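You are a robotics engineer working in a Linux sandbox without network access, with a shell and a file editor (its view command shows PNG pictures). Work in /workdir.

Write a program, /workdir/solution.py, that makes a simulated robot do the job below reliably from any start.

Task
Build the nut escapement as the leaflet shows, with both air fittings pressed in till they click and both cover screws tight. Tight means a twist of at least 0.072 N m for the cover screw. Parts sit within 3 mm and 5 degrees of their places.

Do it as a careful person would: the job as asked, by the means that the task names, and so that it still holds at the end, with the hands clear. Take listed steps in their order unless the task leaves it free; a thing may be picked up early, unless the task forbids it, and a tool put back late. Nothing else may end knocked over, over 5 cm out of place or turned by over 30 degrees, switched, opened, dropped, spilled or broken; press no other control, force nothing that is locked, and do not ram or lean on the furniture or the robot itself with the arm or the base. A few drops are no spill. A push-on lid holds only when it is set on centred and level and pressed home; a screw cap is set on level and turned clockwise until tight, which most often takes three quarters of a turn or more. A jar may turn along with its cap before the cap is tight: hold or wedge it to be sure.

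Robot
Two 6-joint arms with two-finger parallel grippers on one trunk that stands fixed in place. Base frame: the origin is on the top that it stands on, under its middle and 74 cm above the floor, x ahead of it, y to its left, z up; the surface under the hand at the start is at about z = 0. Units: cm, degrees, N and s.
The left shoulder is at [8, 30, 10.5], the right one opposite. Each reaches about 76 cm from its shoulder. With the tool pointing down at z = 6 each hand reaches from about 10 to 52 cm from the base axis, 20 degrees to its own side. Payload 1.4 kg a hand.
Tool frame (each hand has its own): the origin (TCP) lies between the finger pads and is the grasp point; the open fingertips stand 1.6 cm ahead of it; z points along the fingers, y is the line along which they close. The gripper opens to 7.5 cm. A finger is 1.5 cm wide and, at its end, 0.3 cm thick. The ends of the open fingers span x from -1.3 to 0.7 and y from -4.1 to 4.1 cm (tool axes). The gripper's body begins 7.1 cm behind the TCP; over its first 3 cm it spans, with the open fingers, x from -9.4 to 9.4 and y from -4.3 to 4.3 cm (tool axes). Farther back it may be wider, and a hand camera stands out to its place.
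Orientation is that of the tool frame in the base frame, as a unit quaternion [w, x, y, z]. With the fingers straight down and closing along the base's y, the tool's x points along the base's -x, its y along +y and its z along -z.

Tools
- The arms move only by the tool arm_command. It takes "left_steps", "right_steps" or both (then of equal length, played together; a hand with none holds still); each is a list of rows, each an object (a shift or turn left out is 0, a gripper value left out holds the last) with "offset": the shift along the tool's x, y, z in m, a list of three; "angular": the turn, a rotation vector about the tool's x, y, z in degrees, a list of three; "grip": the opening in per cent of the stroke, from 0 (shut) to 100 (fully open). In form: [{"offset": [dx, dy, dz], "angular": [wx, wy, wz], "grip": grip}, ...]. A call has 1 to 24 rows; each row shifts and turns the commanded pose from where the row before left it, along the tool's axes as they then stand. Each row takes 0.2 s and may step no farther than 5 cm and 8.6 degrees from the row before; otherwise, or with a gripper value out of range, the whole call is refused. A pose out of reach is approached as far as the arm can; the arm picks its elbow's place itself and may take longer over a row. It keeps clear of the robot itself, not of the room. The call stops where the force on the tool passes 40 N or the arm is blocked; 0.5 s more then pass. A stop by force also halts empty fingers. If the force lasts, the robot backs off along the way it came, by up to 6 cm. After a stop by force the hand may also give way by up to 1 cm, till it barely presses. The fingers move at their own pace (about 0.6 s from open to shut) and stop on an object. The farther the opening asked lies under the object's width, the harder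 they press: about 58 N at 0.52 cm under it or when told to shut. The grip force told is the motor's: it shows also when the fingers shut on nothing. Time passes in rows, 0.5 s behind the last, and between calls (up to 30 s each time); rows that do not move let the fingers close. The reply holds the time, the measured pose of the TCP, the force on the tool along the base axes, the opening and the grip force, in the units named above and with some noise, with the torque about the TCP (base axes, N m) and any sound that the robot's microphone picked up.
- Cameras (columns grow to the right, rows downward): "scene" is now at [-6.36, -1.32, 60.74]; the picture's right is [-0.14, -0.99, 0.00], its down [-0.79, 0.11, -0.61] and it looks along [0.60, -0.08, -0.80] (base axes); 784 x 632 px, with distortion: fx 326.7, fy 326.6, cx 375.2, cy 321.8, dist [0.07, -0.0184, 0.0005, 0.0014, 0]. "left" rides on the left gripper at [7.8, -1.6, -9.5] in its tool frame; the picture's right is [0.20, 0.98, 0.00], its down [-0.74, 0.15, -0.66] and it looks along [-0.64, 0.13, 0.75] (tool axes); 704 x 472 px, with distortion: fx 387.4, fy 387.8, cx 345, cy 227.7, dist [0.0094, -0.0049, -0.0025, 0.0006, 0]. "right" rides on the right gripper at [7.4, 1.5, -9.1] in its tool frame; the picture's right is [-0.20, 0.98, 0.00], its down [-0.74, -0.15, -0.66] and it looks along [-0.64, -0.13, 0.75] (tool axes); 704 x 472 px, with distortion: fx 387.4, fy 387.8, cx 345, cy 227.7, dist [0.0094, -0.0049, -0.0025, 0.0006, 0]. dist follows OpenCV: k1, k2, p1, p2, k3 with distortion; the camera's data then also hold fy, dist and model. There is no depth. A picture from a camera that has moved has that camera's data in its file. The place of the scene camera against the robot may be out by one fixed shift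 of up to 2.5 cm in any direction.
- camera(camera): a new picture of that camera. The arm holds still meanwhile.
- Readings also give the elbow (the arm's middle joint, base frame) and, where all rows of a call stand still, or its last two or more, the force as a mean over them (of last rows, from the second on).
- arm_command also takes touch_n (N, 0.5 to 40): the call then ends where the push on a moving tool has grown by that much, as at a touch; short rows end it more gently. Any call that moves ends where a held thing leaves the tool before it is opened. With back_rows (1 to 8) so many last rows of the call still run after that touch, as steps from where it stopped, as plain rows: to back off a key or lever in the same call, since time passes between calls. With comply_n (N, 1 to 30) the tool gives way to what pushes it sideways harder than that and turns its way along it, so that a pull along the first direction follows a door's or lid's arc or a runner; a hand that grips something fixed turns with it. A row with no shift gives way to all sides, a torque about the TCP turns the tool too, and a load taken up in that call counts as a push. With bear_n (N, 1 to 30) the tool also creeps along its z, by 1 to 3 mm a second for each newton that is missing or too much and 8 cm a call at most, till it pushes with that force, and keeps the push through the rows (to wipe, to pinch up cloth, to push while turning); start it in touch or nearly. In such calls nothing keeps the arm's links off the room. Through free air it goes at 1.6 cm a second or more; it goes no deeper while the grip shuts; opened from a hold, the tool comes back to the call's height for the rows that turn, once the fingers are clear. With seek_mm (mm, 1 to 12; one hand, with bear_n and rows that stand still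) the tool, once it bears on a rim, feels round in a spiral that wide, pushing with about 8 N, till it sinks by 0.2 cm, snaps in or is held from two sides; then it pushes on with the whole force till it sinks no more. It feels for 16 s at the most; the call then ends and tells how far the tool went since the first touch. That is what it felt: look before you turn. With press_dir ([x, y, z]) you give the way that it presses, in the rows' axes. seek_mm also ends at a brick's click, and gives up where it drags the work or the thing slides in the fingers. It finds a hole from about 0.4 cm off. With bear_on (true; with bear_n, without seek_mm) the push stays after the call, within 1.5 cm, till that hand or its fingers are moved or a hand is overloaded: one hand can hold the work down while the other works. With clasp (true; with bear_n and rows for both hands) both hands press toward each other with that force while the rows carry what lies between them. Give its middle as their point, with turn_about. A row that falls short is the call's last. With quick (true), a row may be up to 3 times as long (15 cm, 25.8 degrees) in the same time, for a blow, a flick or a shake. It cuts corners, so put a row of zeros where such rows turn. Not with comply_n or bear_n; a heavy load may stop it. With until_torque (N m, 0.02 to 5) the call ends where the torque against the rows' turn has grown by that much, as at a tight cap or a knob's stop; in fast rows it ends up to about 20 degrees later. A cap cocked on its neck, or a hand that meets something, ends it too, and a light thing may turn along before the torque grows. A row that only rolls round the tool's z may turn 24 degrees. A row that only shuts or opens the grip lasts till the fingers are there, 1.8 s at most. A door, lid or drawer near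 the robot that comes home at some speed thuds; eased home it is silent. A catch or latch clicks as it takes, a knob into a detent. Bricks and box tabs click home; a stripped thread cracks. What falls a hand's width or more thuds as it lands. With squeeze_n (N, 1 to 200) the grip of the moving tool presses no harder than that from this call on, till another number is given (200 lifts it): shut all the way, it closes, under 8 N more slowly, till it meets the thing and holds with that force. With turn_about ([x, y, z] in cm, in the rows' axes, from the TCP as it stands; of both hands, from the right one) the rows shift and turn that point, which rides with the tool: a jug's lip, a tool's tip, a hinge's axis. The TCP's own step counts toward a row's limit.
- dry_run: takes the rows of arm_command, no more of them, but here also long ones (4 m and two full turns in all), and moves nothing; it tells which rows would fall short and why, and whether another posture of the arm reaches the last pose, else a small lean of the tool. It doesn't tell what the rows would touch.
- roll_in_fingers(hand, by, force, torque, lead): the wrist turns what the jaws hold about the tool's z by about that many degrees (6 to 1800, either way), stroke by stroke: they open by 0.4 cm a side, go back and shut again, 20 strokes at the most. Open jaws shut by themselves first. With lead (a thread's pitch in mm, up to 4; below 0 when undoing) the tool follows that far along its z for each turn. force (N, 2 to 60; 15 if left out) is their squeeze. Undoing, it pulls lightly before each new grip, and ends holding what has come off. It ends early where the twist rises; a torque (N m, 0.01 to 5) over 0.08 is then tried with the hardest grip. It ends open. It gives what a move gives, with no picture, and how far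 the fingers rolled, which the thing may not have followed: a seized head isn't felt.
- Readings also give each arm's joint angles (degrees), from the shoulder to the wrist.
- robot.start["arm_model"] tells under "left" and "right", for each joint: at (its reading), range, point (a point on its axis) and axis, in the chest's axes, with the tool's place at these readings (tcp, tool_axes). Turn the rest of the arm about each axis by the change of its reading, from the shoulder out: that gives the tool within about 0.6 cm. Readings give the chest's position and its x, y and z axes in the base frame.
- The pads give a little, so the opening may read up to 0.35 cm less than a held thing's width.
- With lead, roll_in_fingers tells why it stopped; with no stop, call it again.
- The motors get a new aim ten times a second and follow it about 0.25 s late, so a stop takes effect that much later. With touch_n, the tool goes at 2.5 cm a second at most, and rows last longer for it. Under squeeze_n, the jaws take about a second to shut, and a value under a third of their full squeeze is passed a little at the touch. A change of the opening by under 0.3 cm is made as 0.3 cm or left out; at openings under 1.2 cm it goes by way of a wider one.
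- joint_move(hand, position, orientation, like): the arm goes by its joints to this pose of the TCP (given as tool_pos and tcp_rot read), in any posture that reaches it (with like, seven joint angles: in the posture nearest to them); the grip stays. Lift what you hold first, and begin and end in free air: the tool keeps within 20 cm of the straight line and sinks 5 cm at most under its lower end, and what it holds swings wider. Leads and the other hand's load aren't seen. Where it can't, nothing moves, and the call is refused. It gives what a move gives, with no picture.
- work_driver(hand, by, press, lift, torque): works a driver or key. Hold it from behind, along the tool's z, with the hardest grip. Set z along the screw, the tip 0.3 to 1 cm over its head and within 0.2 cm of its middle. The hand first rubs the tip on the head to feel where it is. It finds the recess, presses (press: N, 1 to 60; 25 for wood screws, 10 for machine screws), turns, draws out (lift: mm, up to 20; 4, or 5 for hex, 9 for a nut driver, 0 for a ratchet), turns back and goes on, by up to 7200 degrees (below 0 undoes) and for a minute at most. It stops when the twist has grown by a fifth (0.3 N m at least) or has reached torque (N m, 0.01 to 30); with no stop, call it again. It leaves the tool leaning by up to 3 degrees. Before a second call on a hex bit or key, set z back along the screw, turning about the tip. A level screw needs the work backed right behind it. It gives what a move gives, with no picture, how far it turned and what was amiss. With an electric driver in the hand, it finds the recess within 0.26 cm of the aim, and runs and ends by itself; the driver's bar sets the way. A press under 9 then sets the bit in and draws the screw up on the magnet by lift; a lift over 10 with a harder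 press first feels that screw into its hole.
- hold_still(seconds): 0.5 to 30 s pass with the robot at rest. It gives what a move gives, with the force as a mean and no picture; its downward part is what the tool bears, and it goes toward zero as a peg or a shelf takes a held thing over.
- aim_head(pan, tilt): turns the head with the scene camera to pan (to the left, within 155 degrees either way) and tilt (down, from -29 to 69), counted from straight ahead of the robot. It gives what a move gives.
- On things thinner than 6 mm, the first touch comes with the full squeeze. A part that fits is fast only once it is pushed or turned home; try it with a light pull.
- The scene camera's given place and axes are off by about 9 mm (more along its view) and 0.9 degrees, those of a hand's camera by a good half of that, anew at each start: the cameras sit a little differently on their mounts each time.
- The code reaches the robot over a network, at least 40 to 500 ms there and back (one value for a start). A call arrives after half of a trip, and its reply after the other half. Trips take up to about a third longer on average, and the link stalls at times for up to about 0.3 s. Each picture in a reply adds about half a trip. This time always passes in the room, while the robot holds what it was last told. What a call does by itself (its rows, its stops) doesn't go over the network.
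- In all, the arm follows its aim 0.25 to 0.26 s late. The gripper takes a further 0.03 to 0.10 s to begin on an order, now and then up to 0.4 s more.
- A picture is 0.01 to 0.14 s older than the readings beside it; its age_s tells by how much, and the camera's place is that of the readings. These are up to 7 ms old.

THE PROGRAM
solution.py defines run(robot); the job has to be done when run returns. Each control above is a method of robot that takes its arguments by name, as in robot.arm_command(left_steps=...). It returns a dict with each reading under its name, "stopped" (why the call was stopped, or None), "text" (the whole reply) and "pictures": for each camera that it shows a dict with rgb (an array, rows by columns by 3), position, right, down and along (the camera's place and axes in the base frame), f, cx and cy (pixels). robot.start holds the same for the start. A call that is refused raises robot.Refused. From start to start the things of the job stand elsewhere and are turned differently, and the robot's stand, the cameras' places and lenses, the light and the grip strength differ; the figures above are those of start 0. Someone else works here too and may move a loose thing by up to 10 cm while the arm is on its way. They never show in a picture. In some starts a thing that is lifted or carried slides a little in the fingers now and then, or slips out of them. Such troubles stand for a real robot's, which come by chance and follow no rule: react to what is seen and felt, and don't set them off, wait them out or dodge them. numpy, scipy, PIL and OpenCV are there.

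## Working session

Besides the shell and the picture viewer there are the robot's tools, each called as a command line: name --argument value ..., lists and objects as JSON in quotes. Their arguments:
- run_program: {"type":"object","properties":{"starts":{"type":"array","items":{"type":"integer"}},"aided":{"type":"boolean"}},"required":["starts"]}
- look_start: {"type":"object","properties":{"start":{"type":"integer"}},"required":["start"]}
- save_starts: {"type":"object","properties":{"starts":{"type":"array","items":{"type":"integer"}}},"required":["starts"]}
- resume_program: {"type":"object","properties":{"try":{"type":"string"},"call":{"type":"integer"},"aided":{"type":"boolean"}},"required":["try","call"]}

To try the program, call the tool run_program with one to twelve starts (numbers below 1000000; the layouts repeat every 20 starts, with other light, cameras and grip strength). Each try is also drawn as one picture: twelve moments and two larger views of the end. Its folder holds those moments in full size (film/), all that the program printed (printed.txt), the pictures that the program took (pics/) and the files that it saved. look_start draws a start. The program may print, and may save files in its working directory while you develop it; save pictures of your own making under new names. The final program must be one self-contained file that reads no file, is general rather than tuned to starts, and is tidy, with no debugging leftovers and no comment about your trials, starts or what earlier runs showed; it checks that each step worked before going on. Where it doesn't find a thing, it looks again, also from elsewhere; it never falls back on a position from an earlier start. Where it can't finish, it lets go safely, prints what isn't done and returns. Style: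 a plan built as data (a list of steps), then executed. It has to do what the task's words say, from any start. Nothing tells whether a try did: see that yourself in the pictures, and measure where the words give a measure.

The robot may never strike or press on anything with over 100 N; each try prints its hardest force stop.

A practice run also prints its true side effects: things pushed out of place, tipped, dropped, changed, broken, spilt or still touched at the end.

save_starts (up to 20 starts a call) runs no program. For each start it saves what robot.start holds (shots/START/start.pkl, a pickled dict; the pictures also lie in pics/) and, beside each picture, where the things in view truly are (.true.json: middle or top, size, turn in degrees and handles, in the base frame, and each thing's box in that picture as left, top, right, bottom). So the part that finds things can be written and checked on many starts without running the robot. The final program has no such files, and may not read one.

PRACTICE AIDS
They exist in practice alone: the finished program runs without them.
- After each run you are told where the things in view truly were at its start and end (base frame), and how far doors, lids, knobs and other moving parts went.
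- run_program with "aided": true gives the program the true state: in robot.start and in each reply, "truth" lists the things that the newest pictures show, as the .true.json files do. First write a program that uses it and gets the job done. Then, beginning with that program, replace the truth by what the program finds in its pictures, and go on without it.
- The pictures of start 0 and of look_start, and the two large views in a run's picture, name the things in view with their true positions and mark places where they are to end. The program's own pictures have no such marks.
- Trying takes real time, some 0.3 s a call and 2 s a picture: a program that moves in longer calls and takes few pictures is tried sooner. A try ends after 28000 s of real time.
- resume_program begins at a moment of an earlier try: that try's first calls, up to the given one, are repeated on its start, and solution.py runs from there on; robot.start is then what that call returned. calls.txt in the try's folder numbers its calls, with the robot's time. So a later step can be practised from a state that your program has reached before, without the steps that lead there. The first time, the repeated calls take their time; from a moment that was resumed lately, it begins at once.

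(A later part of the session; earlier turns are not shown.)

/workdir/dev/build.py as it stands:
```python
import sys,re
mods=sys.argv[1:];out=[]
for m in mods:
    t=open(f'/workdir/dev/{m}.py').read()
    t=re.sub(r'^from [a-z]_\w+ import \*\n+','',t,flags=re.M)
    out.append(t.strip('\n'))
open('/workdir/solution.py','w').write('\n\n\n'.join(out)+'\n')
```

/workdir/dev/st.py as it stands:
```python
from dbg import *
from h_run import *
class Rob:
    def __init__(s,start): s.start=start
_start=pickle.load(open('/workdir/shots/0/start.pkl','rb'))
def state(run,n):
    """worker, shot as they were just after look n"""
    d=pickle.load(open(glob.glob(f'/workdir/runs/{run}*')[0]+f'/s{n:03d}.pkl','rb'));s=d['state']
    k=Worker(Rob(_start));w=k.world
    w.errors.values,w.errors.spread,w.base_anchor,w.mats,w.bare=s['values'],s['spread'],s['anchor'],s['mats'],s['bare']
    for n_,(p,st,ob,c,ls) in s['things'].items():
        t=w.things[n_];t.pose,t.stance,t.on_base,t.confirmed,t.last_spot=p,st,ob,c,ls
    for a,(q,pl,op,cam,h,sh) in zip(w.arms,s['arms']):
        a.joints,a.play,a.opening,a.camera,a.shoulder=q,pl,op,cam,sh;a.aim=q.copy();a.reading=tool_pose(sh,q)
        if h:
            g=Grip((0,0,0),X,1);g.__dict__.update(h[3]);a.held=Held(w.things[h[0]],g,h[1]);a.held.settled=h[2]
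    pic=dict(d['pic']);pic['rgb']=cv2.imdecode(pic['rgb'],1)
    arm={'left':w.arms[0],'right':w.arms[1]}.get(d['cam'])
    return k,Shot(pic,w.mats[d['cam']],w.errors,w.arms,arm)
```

run_program --starts '[20,24]' --aided true

```text
start 20: the program ran to its end; ended at 369 s after 154 calls; force stops 0; side effects: none; picture: runs/017_start20/film.png
truly, at the start (base frame, cm): brass wear plate middle [17.9, 16.2, 1.6], turned -98.0 degrees; track rail middle [24.3, 15.3, 1.7], turned -98.0 degrees; track rail middle [28.9, 14.7, 1.7], turned -98.0 degrees; amber cover middle [42.0, 30.3, 0.9], turned -54.0 degrees; white shuttle middle [19.1, 2.0, 1.4], turned 161.0 degrees; red guide middle [23.4, -27.8, 0.9], turned 132.0 degrees; air cylinder middle [26.1, -44.0, 1.4], turned -31.0 degrees; orange sensor middle [44.5, -17.3, 2.6], turned -162.0 degrees; air fitting middle [21.3, -20.1, 0.6], turned 36.0 degrees; air fitting middle [53.6, -32.5, 0.6], turned -136.0 degrees; cover screw middle [45.5, -25.2, 2.4], turned -88.0 degrees; cover screw middle [45.6, -29.6, 2.4], turned -88.0 degrees; fitting stand middle [38.0, -31.5, 1.2], turned -90.0 degrees; screw holder middle [45.6, -27.4, 1.3], turned -88.0 degrees; cover rest middle [38.3, 21.3, 0.6], turned -100.0 degrees; plate rest middle [22.4, 15.6, 0.6], turned -98.0 degrees
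truly, at the end (base frame, cm): brass wear plate middle [17.9, 16.2, 1.6], turned -98.0 degrees; track rail middle [24.3, 15.3, 1.7], turned -98.0 degrees; track rail middle [28.9, 14.7, 1.7], turned -98.0 degrees; amber cover middle [42.0, 30.3, 0.9], turned -54.0 degrees; white shuttle middle [19.1, 2.0, 1.4], turned 161.0 degrees; red guide middle [23.4, -27.8, 0.9], turned 132.0 degrees; air cylinder middle [26.1, -44.0, 1.4], turned -31.0 degrees; orange sensor middle [44.5, -17.3, 2.6], turned -162.0 degrees; air fitting middle [21.3, -20.1, 0.6], turned 36.0 degrees; air fitting middle [53.6, -32.5, 0.6], turned -136.0 degrees; cover screw middle [45.5, -25.2, 2.4], turned -88.0 degrees; cover screw middle [45.6, -29.6, 2.4], turned -88.0 degrees; escapement base middle [32.8, -7.8, 2.2], turned -90.0 degrees; bench screwdriver middle [48.9, 2.1, 1.5], turned -90.0 degrees; screw holder middle [45.6, -27.4, 1.3], turned -88.0 degrees; fitting stand middle [38.0, -31.5, 1.2], turned -90.0 degrees
fitted 0 pics 24 cpu 10

start 24: the program ran to its end; ended at 372 s after 154 calls; force stops 0; side effects: none; picture: runs/017_start24/film.png
truly, at the start (base frame, cm): brass wear plate middle [21.6, 37.4, 1.6], turned -121.0 degrees; track rail middle [27.1, 34.0, 1.7], turned -121.0 degrees; track rail middle [31.1, 31.6, 1.7], turned -121.0 degrees; amber cover middle [51.3, 41.4, 0.9], turned -172.0 degrees; white shuttle middle [17.9, -11.9, 1.4], turned -147.0 degrees; red guide middle [17.9, 2.2, 0.9], turned -156.0 degrees; air cylinder middle [35.5, -27.6, 1.4], turned 104.0 degrees; orange sensor middle [29.2, -4.7, 2.6], turned 155.0 degrees; air fitting middle [34.1, -5.3, 0.6], turned -75.0 degrees; air fitting middle [28.4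, -27.5, 0.6], turned -142.0 degrees; cover screw middle [45.9, -8.5, 2.4], turned -77.0 degrees; cover screw middle [46.9, -12.8, 2.4], turned -77.0 degrees; cover rest middle [44.5, 34.6, 0.6], turned -96.0 degrees; bench screwdriver middle [47.2, 17.8, 1.5], turned -86.0 degrees; plate rest middle [25.4, 35.0, 0.6], turned -121.0 degrees; fitting stand middle [37.6, -12.7, 1.2], turned -86.0 degrees
truly, at the end (base frame, cm): brass wear plate middle [21.6, 37.4, 1.6], turned -121.0 degrees; track rail middle [27.1, 34.0, 1.7], turned -121.0 degrees; track rail middle [31.1, 31.6, 1.7], turned -121.0 degrees; amber cover middle [51.3, 41.4, 0.9], turned -172.0 degrees; white shuttle middle [17.9, -11.9, 1.4], turned -147.0 degrees; red guide middle [17.9, 2.2, 0.9], turned -156.0 degrees; orange sensor middle [29.2, -4.7, 2.6], turned 155.0 degrees; air fitting middle [34.1, -5.3, 0.6], turned -75.0 degrees; air fitting middle [28.4, -27.5, 0.6], turned -142.0 degrees; cover screw middle [45.9, -8.5, 2.4], turned -77.0 degrees; cover screw middle [46.9, -12.8, 2.4], turned -77.0 degrees; escapement base middle [32.8, 12.2, 2.2], turned -90.0 degrees; plate rest middle [25.4, 35.0, 0.6], turned -121.0 degrees; bench screwdriver middle [47.2, 17.8, 1.5], turned -86.0 degrees; cover rest middle [44.5, 34.6, 0.6], turned -96.0 degrees; leaflet middle [63.0, 13.8, 13.3], turned -87.0 degrees
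fitted 0 pics 24 cpu 10
```

```bash
cd /workdir/dev && python3 t25.py 017_start20 017_start24 | sed 's/  */ /g'
```

```text
d8 lag [-0.03 0.12 -0.17 -0.11 -0.08 -0.05] sd [0.1 0.22 0.25 0.13 0.17 0.23] tip sd [0.09 0.12 0.15]
d12 lag [-0.03 -0.05 -0.07 -0.21 -0.14 -0.02] sd [0.12 0.2 0.23 0.15 0.16 0.19] tip sd [0.07 0.1 0.1 ]
 vision-reading sd [0.05, 0.058, 0.017] vision-reading sd [0.02, 0.017, 0.017] vision-aim [0.109, 0.097, 0.091]
d20 lag [-0.05 -0.24 0.1 -0.09 -0.15 -0.07] sd [0.11 0.25 0.22 0.14 0.18 0.22] tip sd [0.07 0.13 0.15]
slow lag [-0.07 -0.44 0.19 -0.23 -0.07 -0.06] sd [0.11 0.25 0.32 0.16 0.07 0.05] tip sd [0.08 0.08 0.16]
 vision-reading sd [0.037, 0.042, 0.013] vision-reading sd [0.022, 0.016, 0.013] vision-aim [0.095, 0.07, 0.169]
ramp err sd [0.11 0.12 0.15 0.14 0.08 0.13] mean [ 0.04 -0.06 0.15 0.11 -0.07 0. ] still [0.11 0.1 0.18 0.21 0.15 0.09]
slowramp err sd [0.08 0.11 0.19 0.16 0.11 0.1 ] mean [ 0.04 -0.11 0.42 0.06 -0.08 -0.03] still [0.04 0.16 0.17 0.16 0.11 0.15]
d8 lag [-0.06 -0.19 0.21 -0.37 0.06 -0.05] sd [0.13 0.21 0.31 0.24 0.19 0.22] tip sd [0.12 0.13 0.23]
d12 lag [ 0.07 -0.14 -0.07 -0.22 -0.08 0.07] sd [0.15 0.18 0.24 0.25 0.18 0.18] tip sd [0.12 0.13 0.18]
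 vision-reading sd [0.071, 0.037, 0.013] vision-reading sd [0.028, 0.026, 0.013] vision-aim [0.139, 0.16, 0.196]
d20 lag [ 0.08 -0.18 -0.11 -0.18 -0.05 0.02] sd [0.13 0.22 0.29 0.24 0.25 0.2 ] tip sd [0.11 0.1 0.25]
slow lag [-0.08 -0.31 0.06 -0.33 -0.1 -0.21] sd [0.11 0.29 0.41 0.18 0.1 0.12] tip sd [0.1 0.13 0.29]
 vision-reading sd [0.057, 0.036, 0.014] vision-reading sd [0.077, 0.043, 0.014] vision-aim [0.119, 0.139, 0.282]
ramp err sd [0.07 0.15 0.22 0.16 0.14 0.15] mean [ 0.06 -0.15 0.18 -0.02 0.01 -0.06] still [0.06 0.1 0.25 0.16 0.16 0.14]
slowramp err sd [0.09 0.18 0.53 0.16 0.11 0.09] mean [ 0.05 -0.12 1. 0.02 -0.04 0.08] still [0.08 0.22 0.44 0.25 0.1 0.15]
```

```bash
cd /workdir/dev; wc -l *.py *.sh; cat b.sh; cat a_geom.py; cat d_arm.py
```

```text
    96 a_geom.py
   295 b_shape.py
    35 ba.py
     7 build.py
   308 c_vision.py
   296 d_arm.py
    19 dbg.py
   331 e_world.py
     7 ed.py
   220 f_plan.py
   370 g_work.py
    48 h_run.py
    42 kin0.py
    18 m_base.py
    55 m_fing.py
    38 m_fing2.py
    21 m_p2.py
    74 m_parts.py
     9 mo.py
    55 mock.py
    18 mont.py
    58 mv0.py
    15 p1.py
    28 p2.py
    39 p3.py
    47 p4.py
    19 p5.py
    24 p6.py
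    20 p7.py
     8 parse4.py
    13 reach.py
    13 rect.py
    19 st.py
    11 t1.py
    24 t10.py
    11 t11.py
    16 t12.py
    26 t13.py
     6 t14.py
    18 t15.py
    22 t16.py
    46 t17.py
     8 t18.py
    10 t19.py
    10 t2.py
    31 t20.py
    13 t21.py
    11 t22.py
    28 t23.py
    18 t24.py
    16 t25.py
    31 t3.py
    17 t4.py
    28 t5.py
    13 t6.py
    30 t7.py
    18 t8.py
    27 t9.py
     6 truth.py
   141 vis0.py
    74 x_debug.py
     2 b.sh
     3 lg.sh
  3380 total
cd /workdir/dev; python3 build.py a_geom b_shape c_vision d_arm e_world f_plan g_work h_run x_debug "$@"; cd /workdir/tmp; python3 -c "
import sys;sys.path.insert(0,'..');import solution"
import functools
import itertools
import math

import cv2
import numpy as np
from scipy.ndimage import maximum_filter
from scipy.spatial import ConvexHull
from scipy.spatial.transform import Rotation


# ---------------------------------------------------------------------------
# Poses: 4 x 4 matrices, lengths in cm, angles in degrees
# ---------------------------------------------------------------------------

X, Y, Z = np.eye(3)


def unit(v):
    v = np.asarray(v, float)
    return v / np.maximum(np.linalg.norm(v, axis=-1, keepdims=True), 1e-12)


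def norm(v):
    return float(np.linalg.norm(v))


def wrap(angle):
    return (angle + 180.0) % 360.0 - 180.0


def rotation(vector):
    return cv2.Rodrigues(np.radians(np.asarray(vector, float)))[0]


def rotation_vector(matrix):
    return Rotation.from_matrix(matrix[:3, :3]).as_rotvec(degrees=True)


def pose(position=(0, 0, 0), matrix=None):
    result = np.eye(4)
    result[:3, 3] = position
    if matrix is not None:
        result[:3, :3] = matrix
    return result


def shift(x=0.0, y=0.0, z=0.0):
    return pose((x, y, z))


def turn(axis, angle):
    return pose(matrix=rotation(np.asarray(axis, float) * angle))


def flat(x, y, z=0.0, yaw=0.0):
    return shift(x, y, z) @ turn(Z, yaw)


def inverse(p):
    return pose(-p[:3, :3].T @ p[:3, 3], p[:3, :3].T)


def apply(p, points):
    return np.asarray(points, float) @ p[:3, :3].T + p[:3, 3]


def twist_of(p):
    return np.r_[p[:3, 3], rotation_vector(p)]


def from_twist(twist):
    return pose(twist[:3], rotation(twist[3:]))


def yaw_of(p):
    return math.degrees(math.atan2(p[1, 0] - p[0, 1], p[0, 0] + p[1, 1]))


def angle_between(a, b):
    return math.degrees(math.acos(np.clip(unit(a) @ unit(b), -1.0, 1.0)))


def tilt_of(p):
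    return angle_between(p[:3, 2], Z)


def swing(a, b):
    """The smallest rotation that takes direction a to direction b."""
    return rotation(unit(np.cross(a, b) + 1e-12) * angle_between(a, b))


def between(a, b, share):
    step = rotation_vector(a[:3, :3].T @ b[:3, :3])
    return pose(a[:3, 3] + share * (b[:3, 3] - a[:3, 3]), a[:3, :3] @ rotation(share * step))

from a_geom import *


# ---------------------------------------------------------------------------
# The arms: joint angles are azimuth, shoulder, elbow, pitch, side and roll
# ---------------------------------------------------------------------------

SHOULDER_REACH, UPPER_ARM, FOREARM, WRIST_LINK, FOREARM_BEND = 2.0, 26.4, 25.22, 7.4, 13.78
WRIST_TO_TCP = np.array([4.4, 0.0, 16.63])
JOINT_LOW = np.array([-125.0, -45.0, 28.0, -86.0, -80.0, -116.0])
JOINT_HIGH = np.array([125.0, 110.0, 150.0, 86.5, 80.0, 116.0])
STROKE = 7.5
AZIMUTH_PLAY = 0.2
FRICTION_LAG = np.array([0.35, 0.85, 0.9, 0.65, 0.5, 0.55])
ROW_SHIFT, ROW_TURN, ROWS_PER_CALL = 4.5, 8.0, 24


def link_frames(shoulder, q):
    """The frame of each joint and, last, that of the TCP."""
    steps = (shift(*shoulder) @ turn(Z, q[0]),
             shift(SHOULDER_REACH) @ turn(Y, q[1]),
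             shift(z=UPPER_ARM) @ turn(Y, q[2] - FOREARM_BEND),
             shift(z=FOREARM) @ turn(Y, q[3] + FOREARM_BEND),
             shift(z=WRIST_LINK) @ turn(X, q[4]),
             turn(Z, q[5]),
             shift(*WRIST_TO_TCP))
    return list(itertools.accumulate(steps, np.matmul))


def tool_pose(shoulder, q):
    return link_frames(shoulder, q)[-1]


def joint_angles(shoulder, tool):
    """The joint angles for one tool pose or an array of them; out of reach, the elbow comes out straight."""
    axes = tool[..., :3, :3]
    wrist = tool[..., :3, 3] - axes @ WRIST_TO_TCP - shoulder
    azimuth = np.arctan2(wrist[..., 1], wrist[..., 0])
    cos, sin = np.cos(azimuth)[..., None], np.sin(azimuth)[..., None]
    outward = cos * axes[..., 0, :] + sin * axes[..., 1, :]
    across = cos * axes[..., 1, :] - sin * axes[..., 0, :]
    pitch = np.arctan2(outward[..., 2], axes[..., 2, 2]) % (2 * np.pi)
    reach = np.hypot(wrist[..., 0], wrist[..., 1]) - SHOULDER_REACH - WRIST_LINK * np.sin(pitch)
    height = wrist[..., 2] - WRIST_LINK * np.cos(pitch)
    bend = np.arccos(np.clip((reach ** 2 + height ** 2 - UPPER_ARM ** 2 - FOREARM ** 2)
                             / (2 * UPPER_ARM * FOREARM), -1.0, 1.0))
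    lean = np.arctan2(reach, height) - np.arctan2(FOREARM * np.sin(bend), UPPER_ARM + FOREARM * np.cos(bend))
    elbow = bend + math.radians(FOREARM_BEND)
    return np.degrees(np.stack([azimuth, lean, elbow, pitch - lean - elbow,
                                -np.arcsin(np.clip(across[..., 2], -1.0, 1.0)),
                                np.arctan2(across[..., 0], across[..., 1])], axis=-1))


def joint_margin(q):
    return np.minimum(q - JOINT_LOW, JOINT_HIGH - q).min(axis=-1)


def joint_effects(shoulder, q, point):
    """What a degree at each joint does to a point on the tool (cm) and to its orientation (degrees)."""
    frames = link_frames(shoulder, q)
    axes = np.array([frame[:3, column] for frame, column in zip(frames, (2, 1, 1, 1, 0, 2))])
    levers = point - np.array([frame[:3, 3] for frame in frames[:6]])
    return np.vstack([np.radians(np.cross(axes, levers)).T, axes.T])


class Arm:
    """One arm. 'joints' is where the motors are and 'aim' where they are told to be."""

    def __init__(self, robot, side, errors):
        self.robot, self.side, self.errors = robot, side, errors
        points = np.array(robot.start["arm_model"][side]["point"]) + robot.start["chest position"]
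        self.shoulder = np.array([points[0, 0], points[0, 1], points[1, 2]])
        self.outward = 1.0 if side == "left" else -1.0
        self.joints, self.play = None, 0.0
        self.read(robot.start)
        self.aim, self.aim_known = self.joints.copy(), False
        self.lag = np.c_[np.zeros(6), FRICTION_LAG]
        self.lag_spread = np.array([np.diag([0.3, 0.25 * friction]) ** 2 for friction in FRICTION_LAG])
        self.camera = self.stated_camera = inverse(self.reading) @ stated_pose(robot.start["pictures"][side])
        self.held, self.heard = None, ""

    def read(self, reply):
        w, x, y, z = reply[self.side + "_tcp_rot"]
        self.reading = pose(reply[self.side + "_tool_pos"], Rotation.from_quat([x, y, z, w]).as_matrix())
        joints = joint_angles(self.shoulder, self.reading)
        told = np.delete(reply[self.side + "_joint angles"], 2) - 90.0 * np.eye(6)[4]
        told[[0, 4, 5]] *= -self.outward
        sharpness = joint_effects(self.shoulder, joints, self.reading[:3, 3]) * np.array([[4.0]] * 3 + [[1.0]] * 3)
        joints += np.linalg.solve(sharpness.T @ sharpness + np.eye(6), told - joints)
        self.note(joints)
        self.reply, self.opening = reply, reply[self.side + "_opening"]
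        self.force = np.array(reply[self.side + "_wrist_force"])

    def read_picture(self, picture):
        """The arm may have crept since the last reply, and the camera's data tell where to."""
        self.reading = stated_pose(picture) @ inverse(self.stated_camera)
        self.note(joint_angles(self.shoulder, self.reading))

    def note(self, joints):
        if self.joints is not None:
            self.play = float(np.clip(self.play + self.joints[0] - joints[0], -AZIMUTH_PLAY, AZIMUTH_PLAY))
            self.errors.drift(self.side, joints - self.joints)
        self.joints = joints

    def links(self):
        return self.joints + self.play * np.eye(6)[0]

    def true_pose(self, links=None, errors=None):
        offsets, mount, hand = (self.errors.values if errors is None else errors)[ERRORS[self.side]].reshape(3, 6)
        q = (self.links() if links is None else links) + offsets
        return shift(*self.shoulder) @ from_twist(mount) @ tool_pose(np.zeros(3), q) @ from_twist(hand)

    def links_for(self, tool):
        offsets, mount, hand = self.errors.values[ERRORS[self.side]].reshape(3, 6)
        plain = inverse(shift(*self.shoulder) @ from_twist(mount)) @ tool @ inverse(from_twist(hand))
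        return joint_angles(np.zeros(3), plain) - offsets

    def links_near(self, tool):
        """Link angles for that place of the TCP, with the tool leaning outward as far as the wrist needs it."""
        sideways = np.cross(unit((tool[:3, 3] - self.shoulder) * (1, 1, 0)), Z)
        for _ in range(8):
            links = self.links_for(tool)
            excess = max(links[3] - JOINT_HIGH[3], JOINT_LOW[2] - links[2]) + 1.5
            if excess < 0.3:
                break
            tool = pose(tool[:3, 3], rotation(sideways * min(0.4 * excess, 6.0)) @ tool[:3, :3])
        return np.clip(links, JOINT_LOW, JOINT_HIGH)

    def call(self, control, **arguments):
        reply = getattr(self.robot, control)(**arguments)
        self.read(reply)
        self.heard += reply["text"]
        if reply["stopped"] or control != "arm_command":
            self.aim, self.aim_known = self.joints.copy(), False
        return reply

    def jump(self, aim):
        """Sets the aim outright; rows only count on from the last one."""
        aim = np.clip(aim, JOINT_LOW, JOINT_HIGH)
        goal = tool_pose(self.shoulder, aim)
        x, y, z, w = Rotation.from_matrix(goal[:3, :3]).as_quat()
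        try:
            reply = self.call("joint_move", hand=self.side, position=goal[:3, 3].tolist(), orientation=[w, x, y, z])
        except self.robot.Refused:
            self.aim, self.aim_known = self.joints.copy(), False
            return
        if not reply["stopped"]:
            self.aim, self.aim_known = aim, True

    def send(self, aims, opening=None, **options):
        """Plays the aims, a row each or more where a step is too long. False if the robot stopped short."""
        rows, last = [], tool_pose(self.shoulder, self.aim)
        aims = np.clip(aims, JOINT_LOW - 1.0, JOINT_HIGH + 1.0)
        for aim in aims:
            goal = tool_pose(self.shoulder, aim)
            whole = twist_of(inverse(last) @ goal)
            count = max(1, math.ceil(norm(whole[:3]) / (ROW_SHIFT + 0.4)), math.ceil(norm(whole[3:]) / (ROW_TURN + 0.5)))
            for index in range(count):
                following = between(last, goal, 1.0 / (count - index))
                step = np.round(twist_of(inverse(last) @ following), 7)
                rows.append({"offset": (step[:3] / 100).tolist(), "angular": step[3:].tolist()})
                last = following
        if opening is not None:
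            rows[0]["grip"] = float(np.clip(100 * opening / STROKE, 0, 100))
        self.aim = aims[-1]
        for first in range(0, len(rows), ROWS_PER_CALL):
            steps = {self.side + "_steps": rows[first:first + ROWS_PER_CALL]}
            if self.call("arm_command", **steps, **options)["stopped"]:
                return False
        return True

    def grip(self, opening, **options):
        return self.send([self.aim] * 2, opening, **options)

    def follow(self, path, opening=None, rest=1):
        """Takes the links along a path, each motor aimed ahead by what friction and play take up."""
        aims, links, lead, play = [], self.links(), self.aim - self.joints, self.play
        start, way = self.joints, np.zeros(6)
        for following in path:
            moving = np.abs(following - links) > 0.015
            way = np.where(moving, np.sign(following - links), way)
            lead = np.where(moving, self.lag[:, 0] + way * self.lag[:, 1], lead)
            play = -AZIMUTH_PLAY * way[0] if moving[0] else play
            links = np.where(moving, following, links)
            aims.append(links + lead - play * np.eye(6)[0])
        return self.send(aims + aims[-1:] * rest, opening), way * (np.abs(self.joints - start) > 0.12)

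    def learn_lag(self, way, noise):
        """Each joint rests short of its aim by a sag under load plus or minus its friction; both are filtered."""
        self.lag_spread += np.diag([0.5 * noise, 0.1 * noise]) ** 2
        for joint in np.flatnonzero(way):
            row, spread = np.array([1.0, way[joint]]), self.lag_spread[joint]
            gain = spread @ row / (row @ spread @ row + noise ** 2)
            self.lag[joint] += gain * np.clip(self.aim[joint] - self.joints[joint] - row @ self.lag[joint], -1.5, 1.5)
            self.lag_spread[joint] = spread - np.outer(gain, row @ spread)
        self.lag[:, 1] = np.clip(self.lag[:, 1], 0.4 * FRICTION_LAG, 2.0 * FRICTION_LAG)

    def change_load(self):
        self.lag[:, 0] = 0.0
        self.lag_spread[:, 0, 0] += 0.6 ** 2

    def travel(self, corners, opening=None):
        """Goes through free air from one set of link angles to the next."""
        path, last = [], self.links()
        for corner in corners:
            frames = [tool_pose(self.shoulder, last + (corner - last) * share) for share in np.linspace(0, 1, 5)]
            steps = np.array([twist_of(inverse(a) @ b) for a, b in zip(frames, frames[1:])])
            count = math.ceil(4 * max(np.linalg.norm(steps[:, :3], axis=1).max() / ROW_SHIFT,
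                                      np.linalg.norm(steps[:, 3:], axis=1).max() / ROW_TURN, 0.01))
            path += list(np.linspace(last, corner, count + 1)[1:])
            last = corner
        if not self.aim_known:
            self.jump(self.joints)
        done, way = self.follow(path, opening)
        if done and np.abs(self.links() - last).max() > 3.5:
            self.jump(last)
        elif done:
            self.learn_lag(way, 0.25)
        return done

    def glide(self, goal, step=1.5, opening=None, free=True):
        """Takes the tool straight to a pose; 'free' tells that it touches nothing there."""
        start = self.true_pose()
        whole = twist_of(inverse(start) @ goal)
        count = max(1, math.ceil(norm(whole[:3]) / step), math.ceil(norm(whole[3:]) / (3 * step)))
        path = [self.links_near(between(start, goal, (index + 1) / count)) for index in range(count)]
        done, way = self.follow(path, opening)
        if done and free:
            self.learn_lag(way, 0.15)
        return done

    def miss(self, goal, point):
        """How far a point on the tool, and the tool's orientation, are from where the goal has them."""
        here = self.true_pose()
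        return np.r_[apply(goal, point) - apply(here, point), rotation_vector(goal @ inverse(here))]

    def trim(self, goal, point, tolerance, tries=5):
        """Brings the tool to a pose within the tolerances, moving as few joints as will do."""
        for _ in range(tries):
            miss = self.miss(goal, point) / tolerance
            if np.abs(miss).max() < 1.0:
                return True
            effects = joint_effects(self.shoulder, self.links(), apply(self.reading, point)) / tolerance[:, None]
            options = []
            for chosen in itertools.product((0.0, 1.0), repeat=6):
                used = effects * chosen
                step = np.linalg.solve(used.T @ used + 0.05 * np.eye(6), used.T @ miss)
                unsure = (used ** 2).sum(axis=0) @ np.array([0.1, 0.07, 0.07, 0.05, 0.05, 0.05]) ** 2
                options.append((((miss - used @ step) ** 2).sum() + 0.5 * unsure + 0.02 * sum(chosen), tuple(step)))
            step = np.array(min(options[1:])[1])
            before = self.joints
            done, way = self.follow([self.links() + step], rest=2)
            if not done:
                return False
            self.learn_lag(way, 0.08)
            stuck = (np.abs(step) > 0.03) & (way == 0) & (np.abs(self.joints - before) < 0.4 * np.abs(step))
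            self.lag += 0.05 * stuck[:, None] * np.c_[np.sign(step), np.ones(6)]
        return np.abs(self.miss(goal, point) / tolerance).max() < 1.0


def stated_pose(picture):
    axes = np.array([picture["right"], picture["down"], picture["along"]]).T
    return pose(picture["position"], Rotation.from_matrix(axes).as_matrix())


# ---------------------------------------------------------------------------
# What the readings and the cameras' data get wrong, learnt from the pictures
# ---------------------------------------------------------------------------

ERRORS = {"left": slice(0, 18), "right": slice(18, 36), "scene": slice(36, 42), "base": slice(42, 45)}
ARM_SPREAD = [1.2, 0.7, 0.7, 2.0, 2.0, 2.0] + [0.4, 0.5, 0.15, 0.6, 0.5, 0.4] + [0.06, 0.06, 0.15, 0.4, 0.3, 0.4]


class Errors:
    """A Kalman filter over each arm's joint, mount and hand offsets, the scene camera and the base's place."""

    def __init__(self):
        self.values = np.zeros(45)
        self.spread = np.diag(np.square(ARM_SPREAD * 2 + [1.8] * 3 + [0.9] * 3 + [4.0, 4.0, 5.0]))

    def loosen(self, name, amounts):
        index = ERRORS[name].start + np.arange(len(amounts))
        self.spread[index, index] += np.square(amounts)

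    def drift(self, side, motion):
        self.loosen(side, 0.012 + 0.012 * np.sqrt(np.abs(motion)))

    def slopes(self, predict):
        """How a predicted pose depends on each error."""
        back = inverse(predict(self.values))
        return np.array([twist_of(back @ predict(self.values + 0.01 * step)) / 0.01 for step in np.eye(45)]).T

    def update(self, slopes, prior, change, posterior):
        gain = self.spread @ slopes.T @ np.linalg.inv(prior)
        self.values = self.values + gain @ change
        self.spread = self.spread - gain @ (prior - posterior) @ gain.T
```

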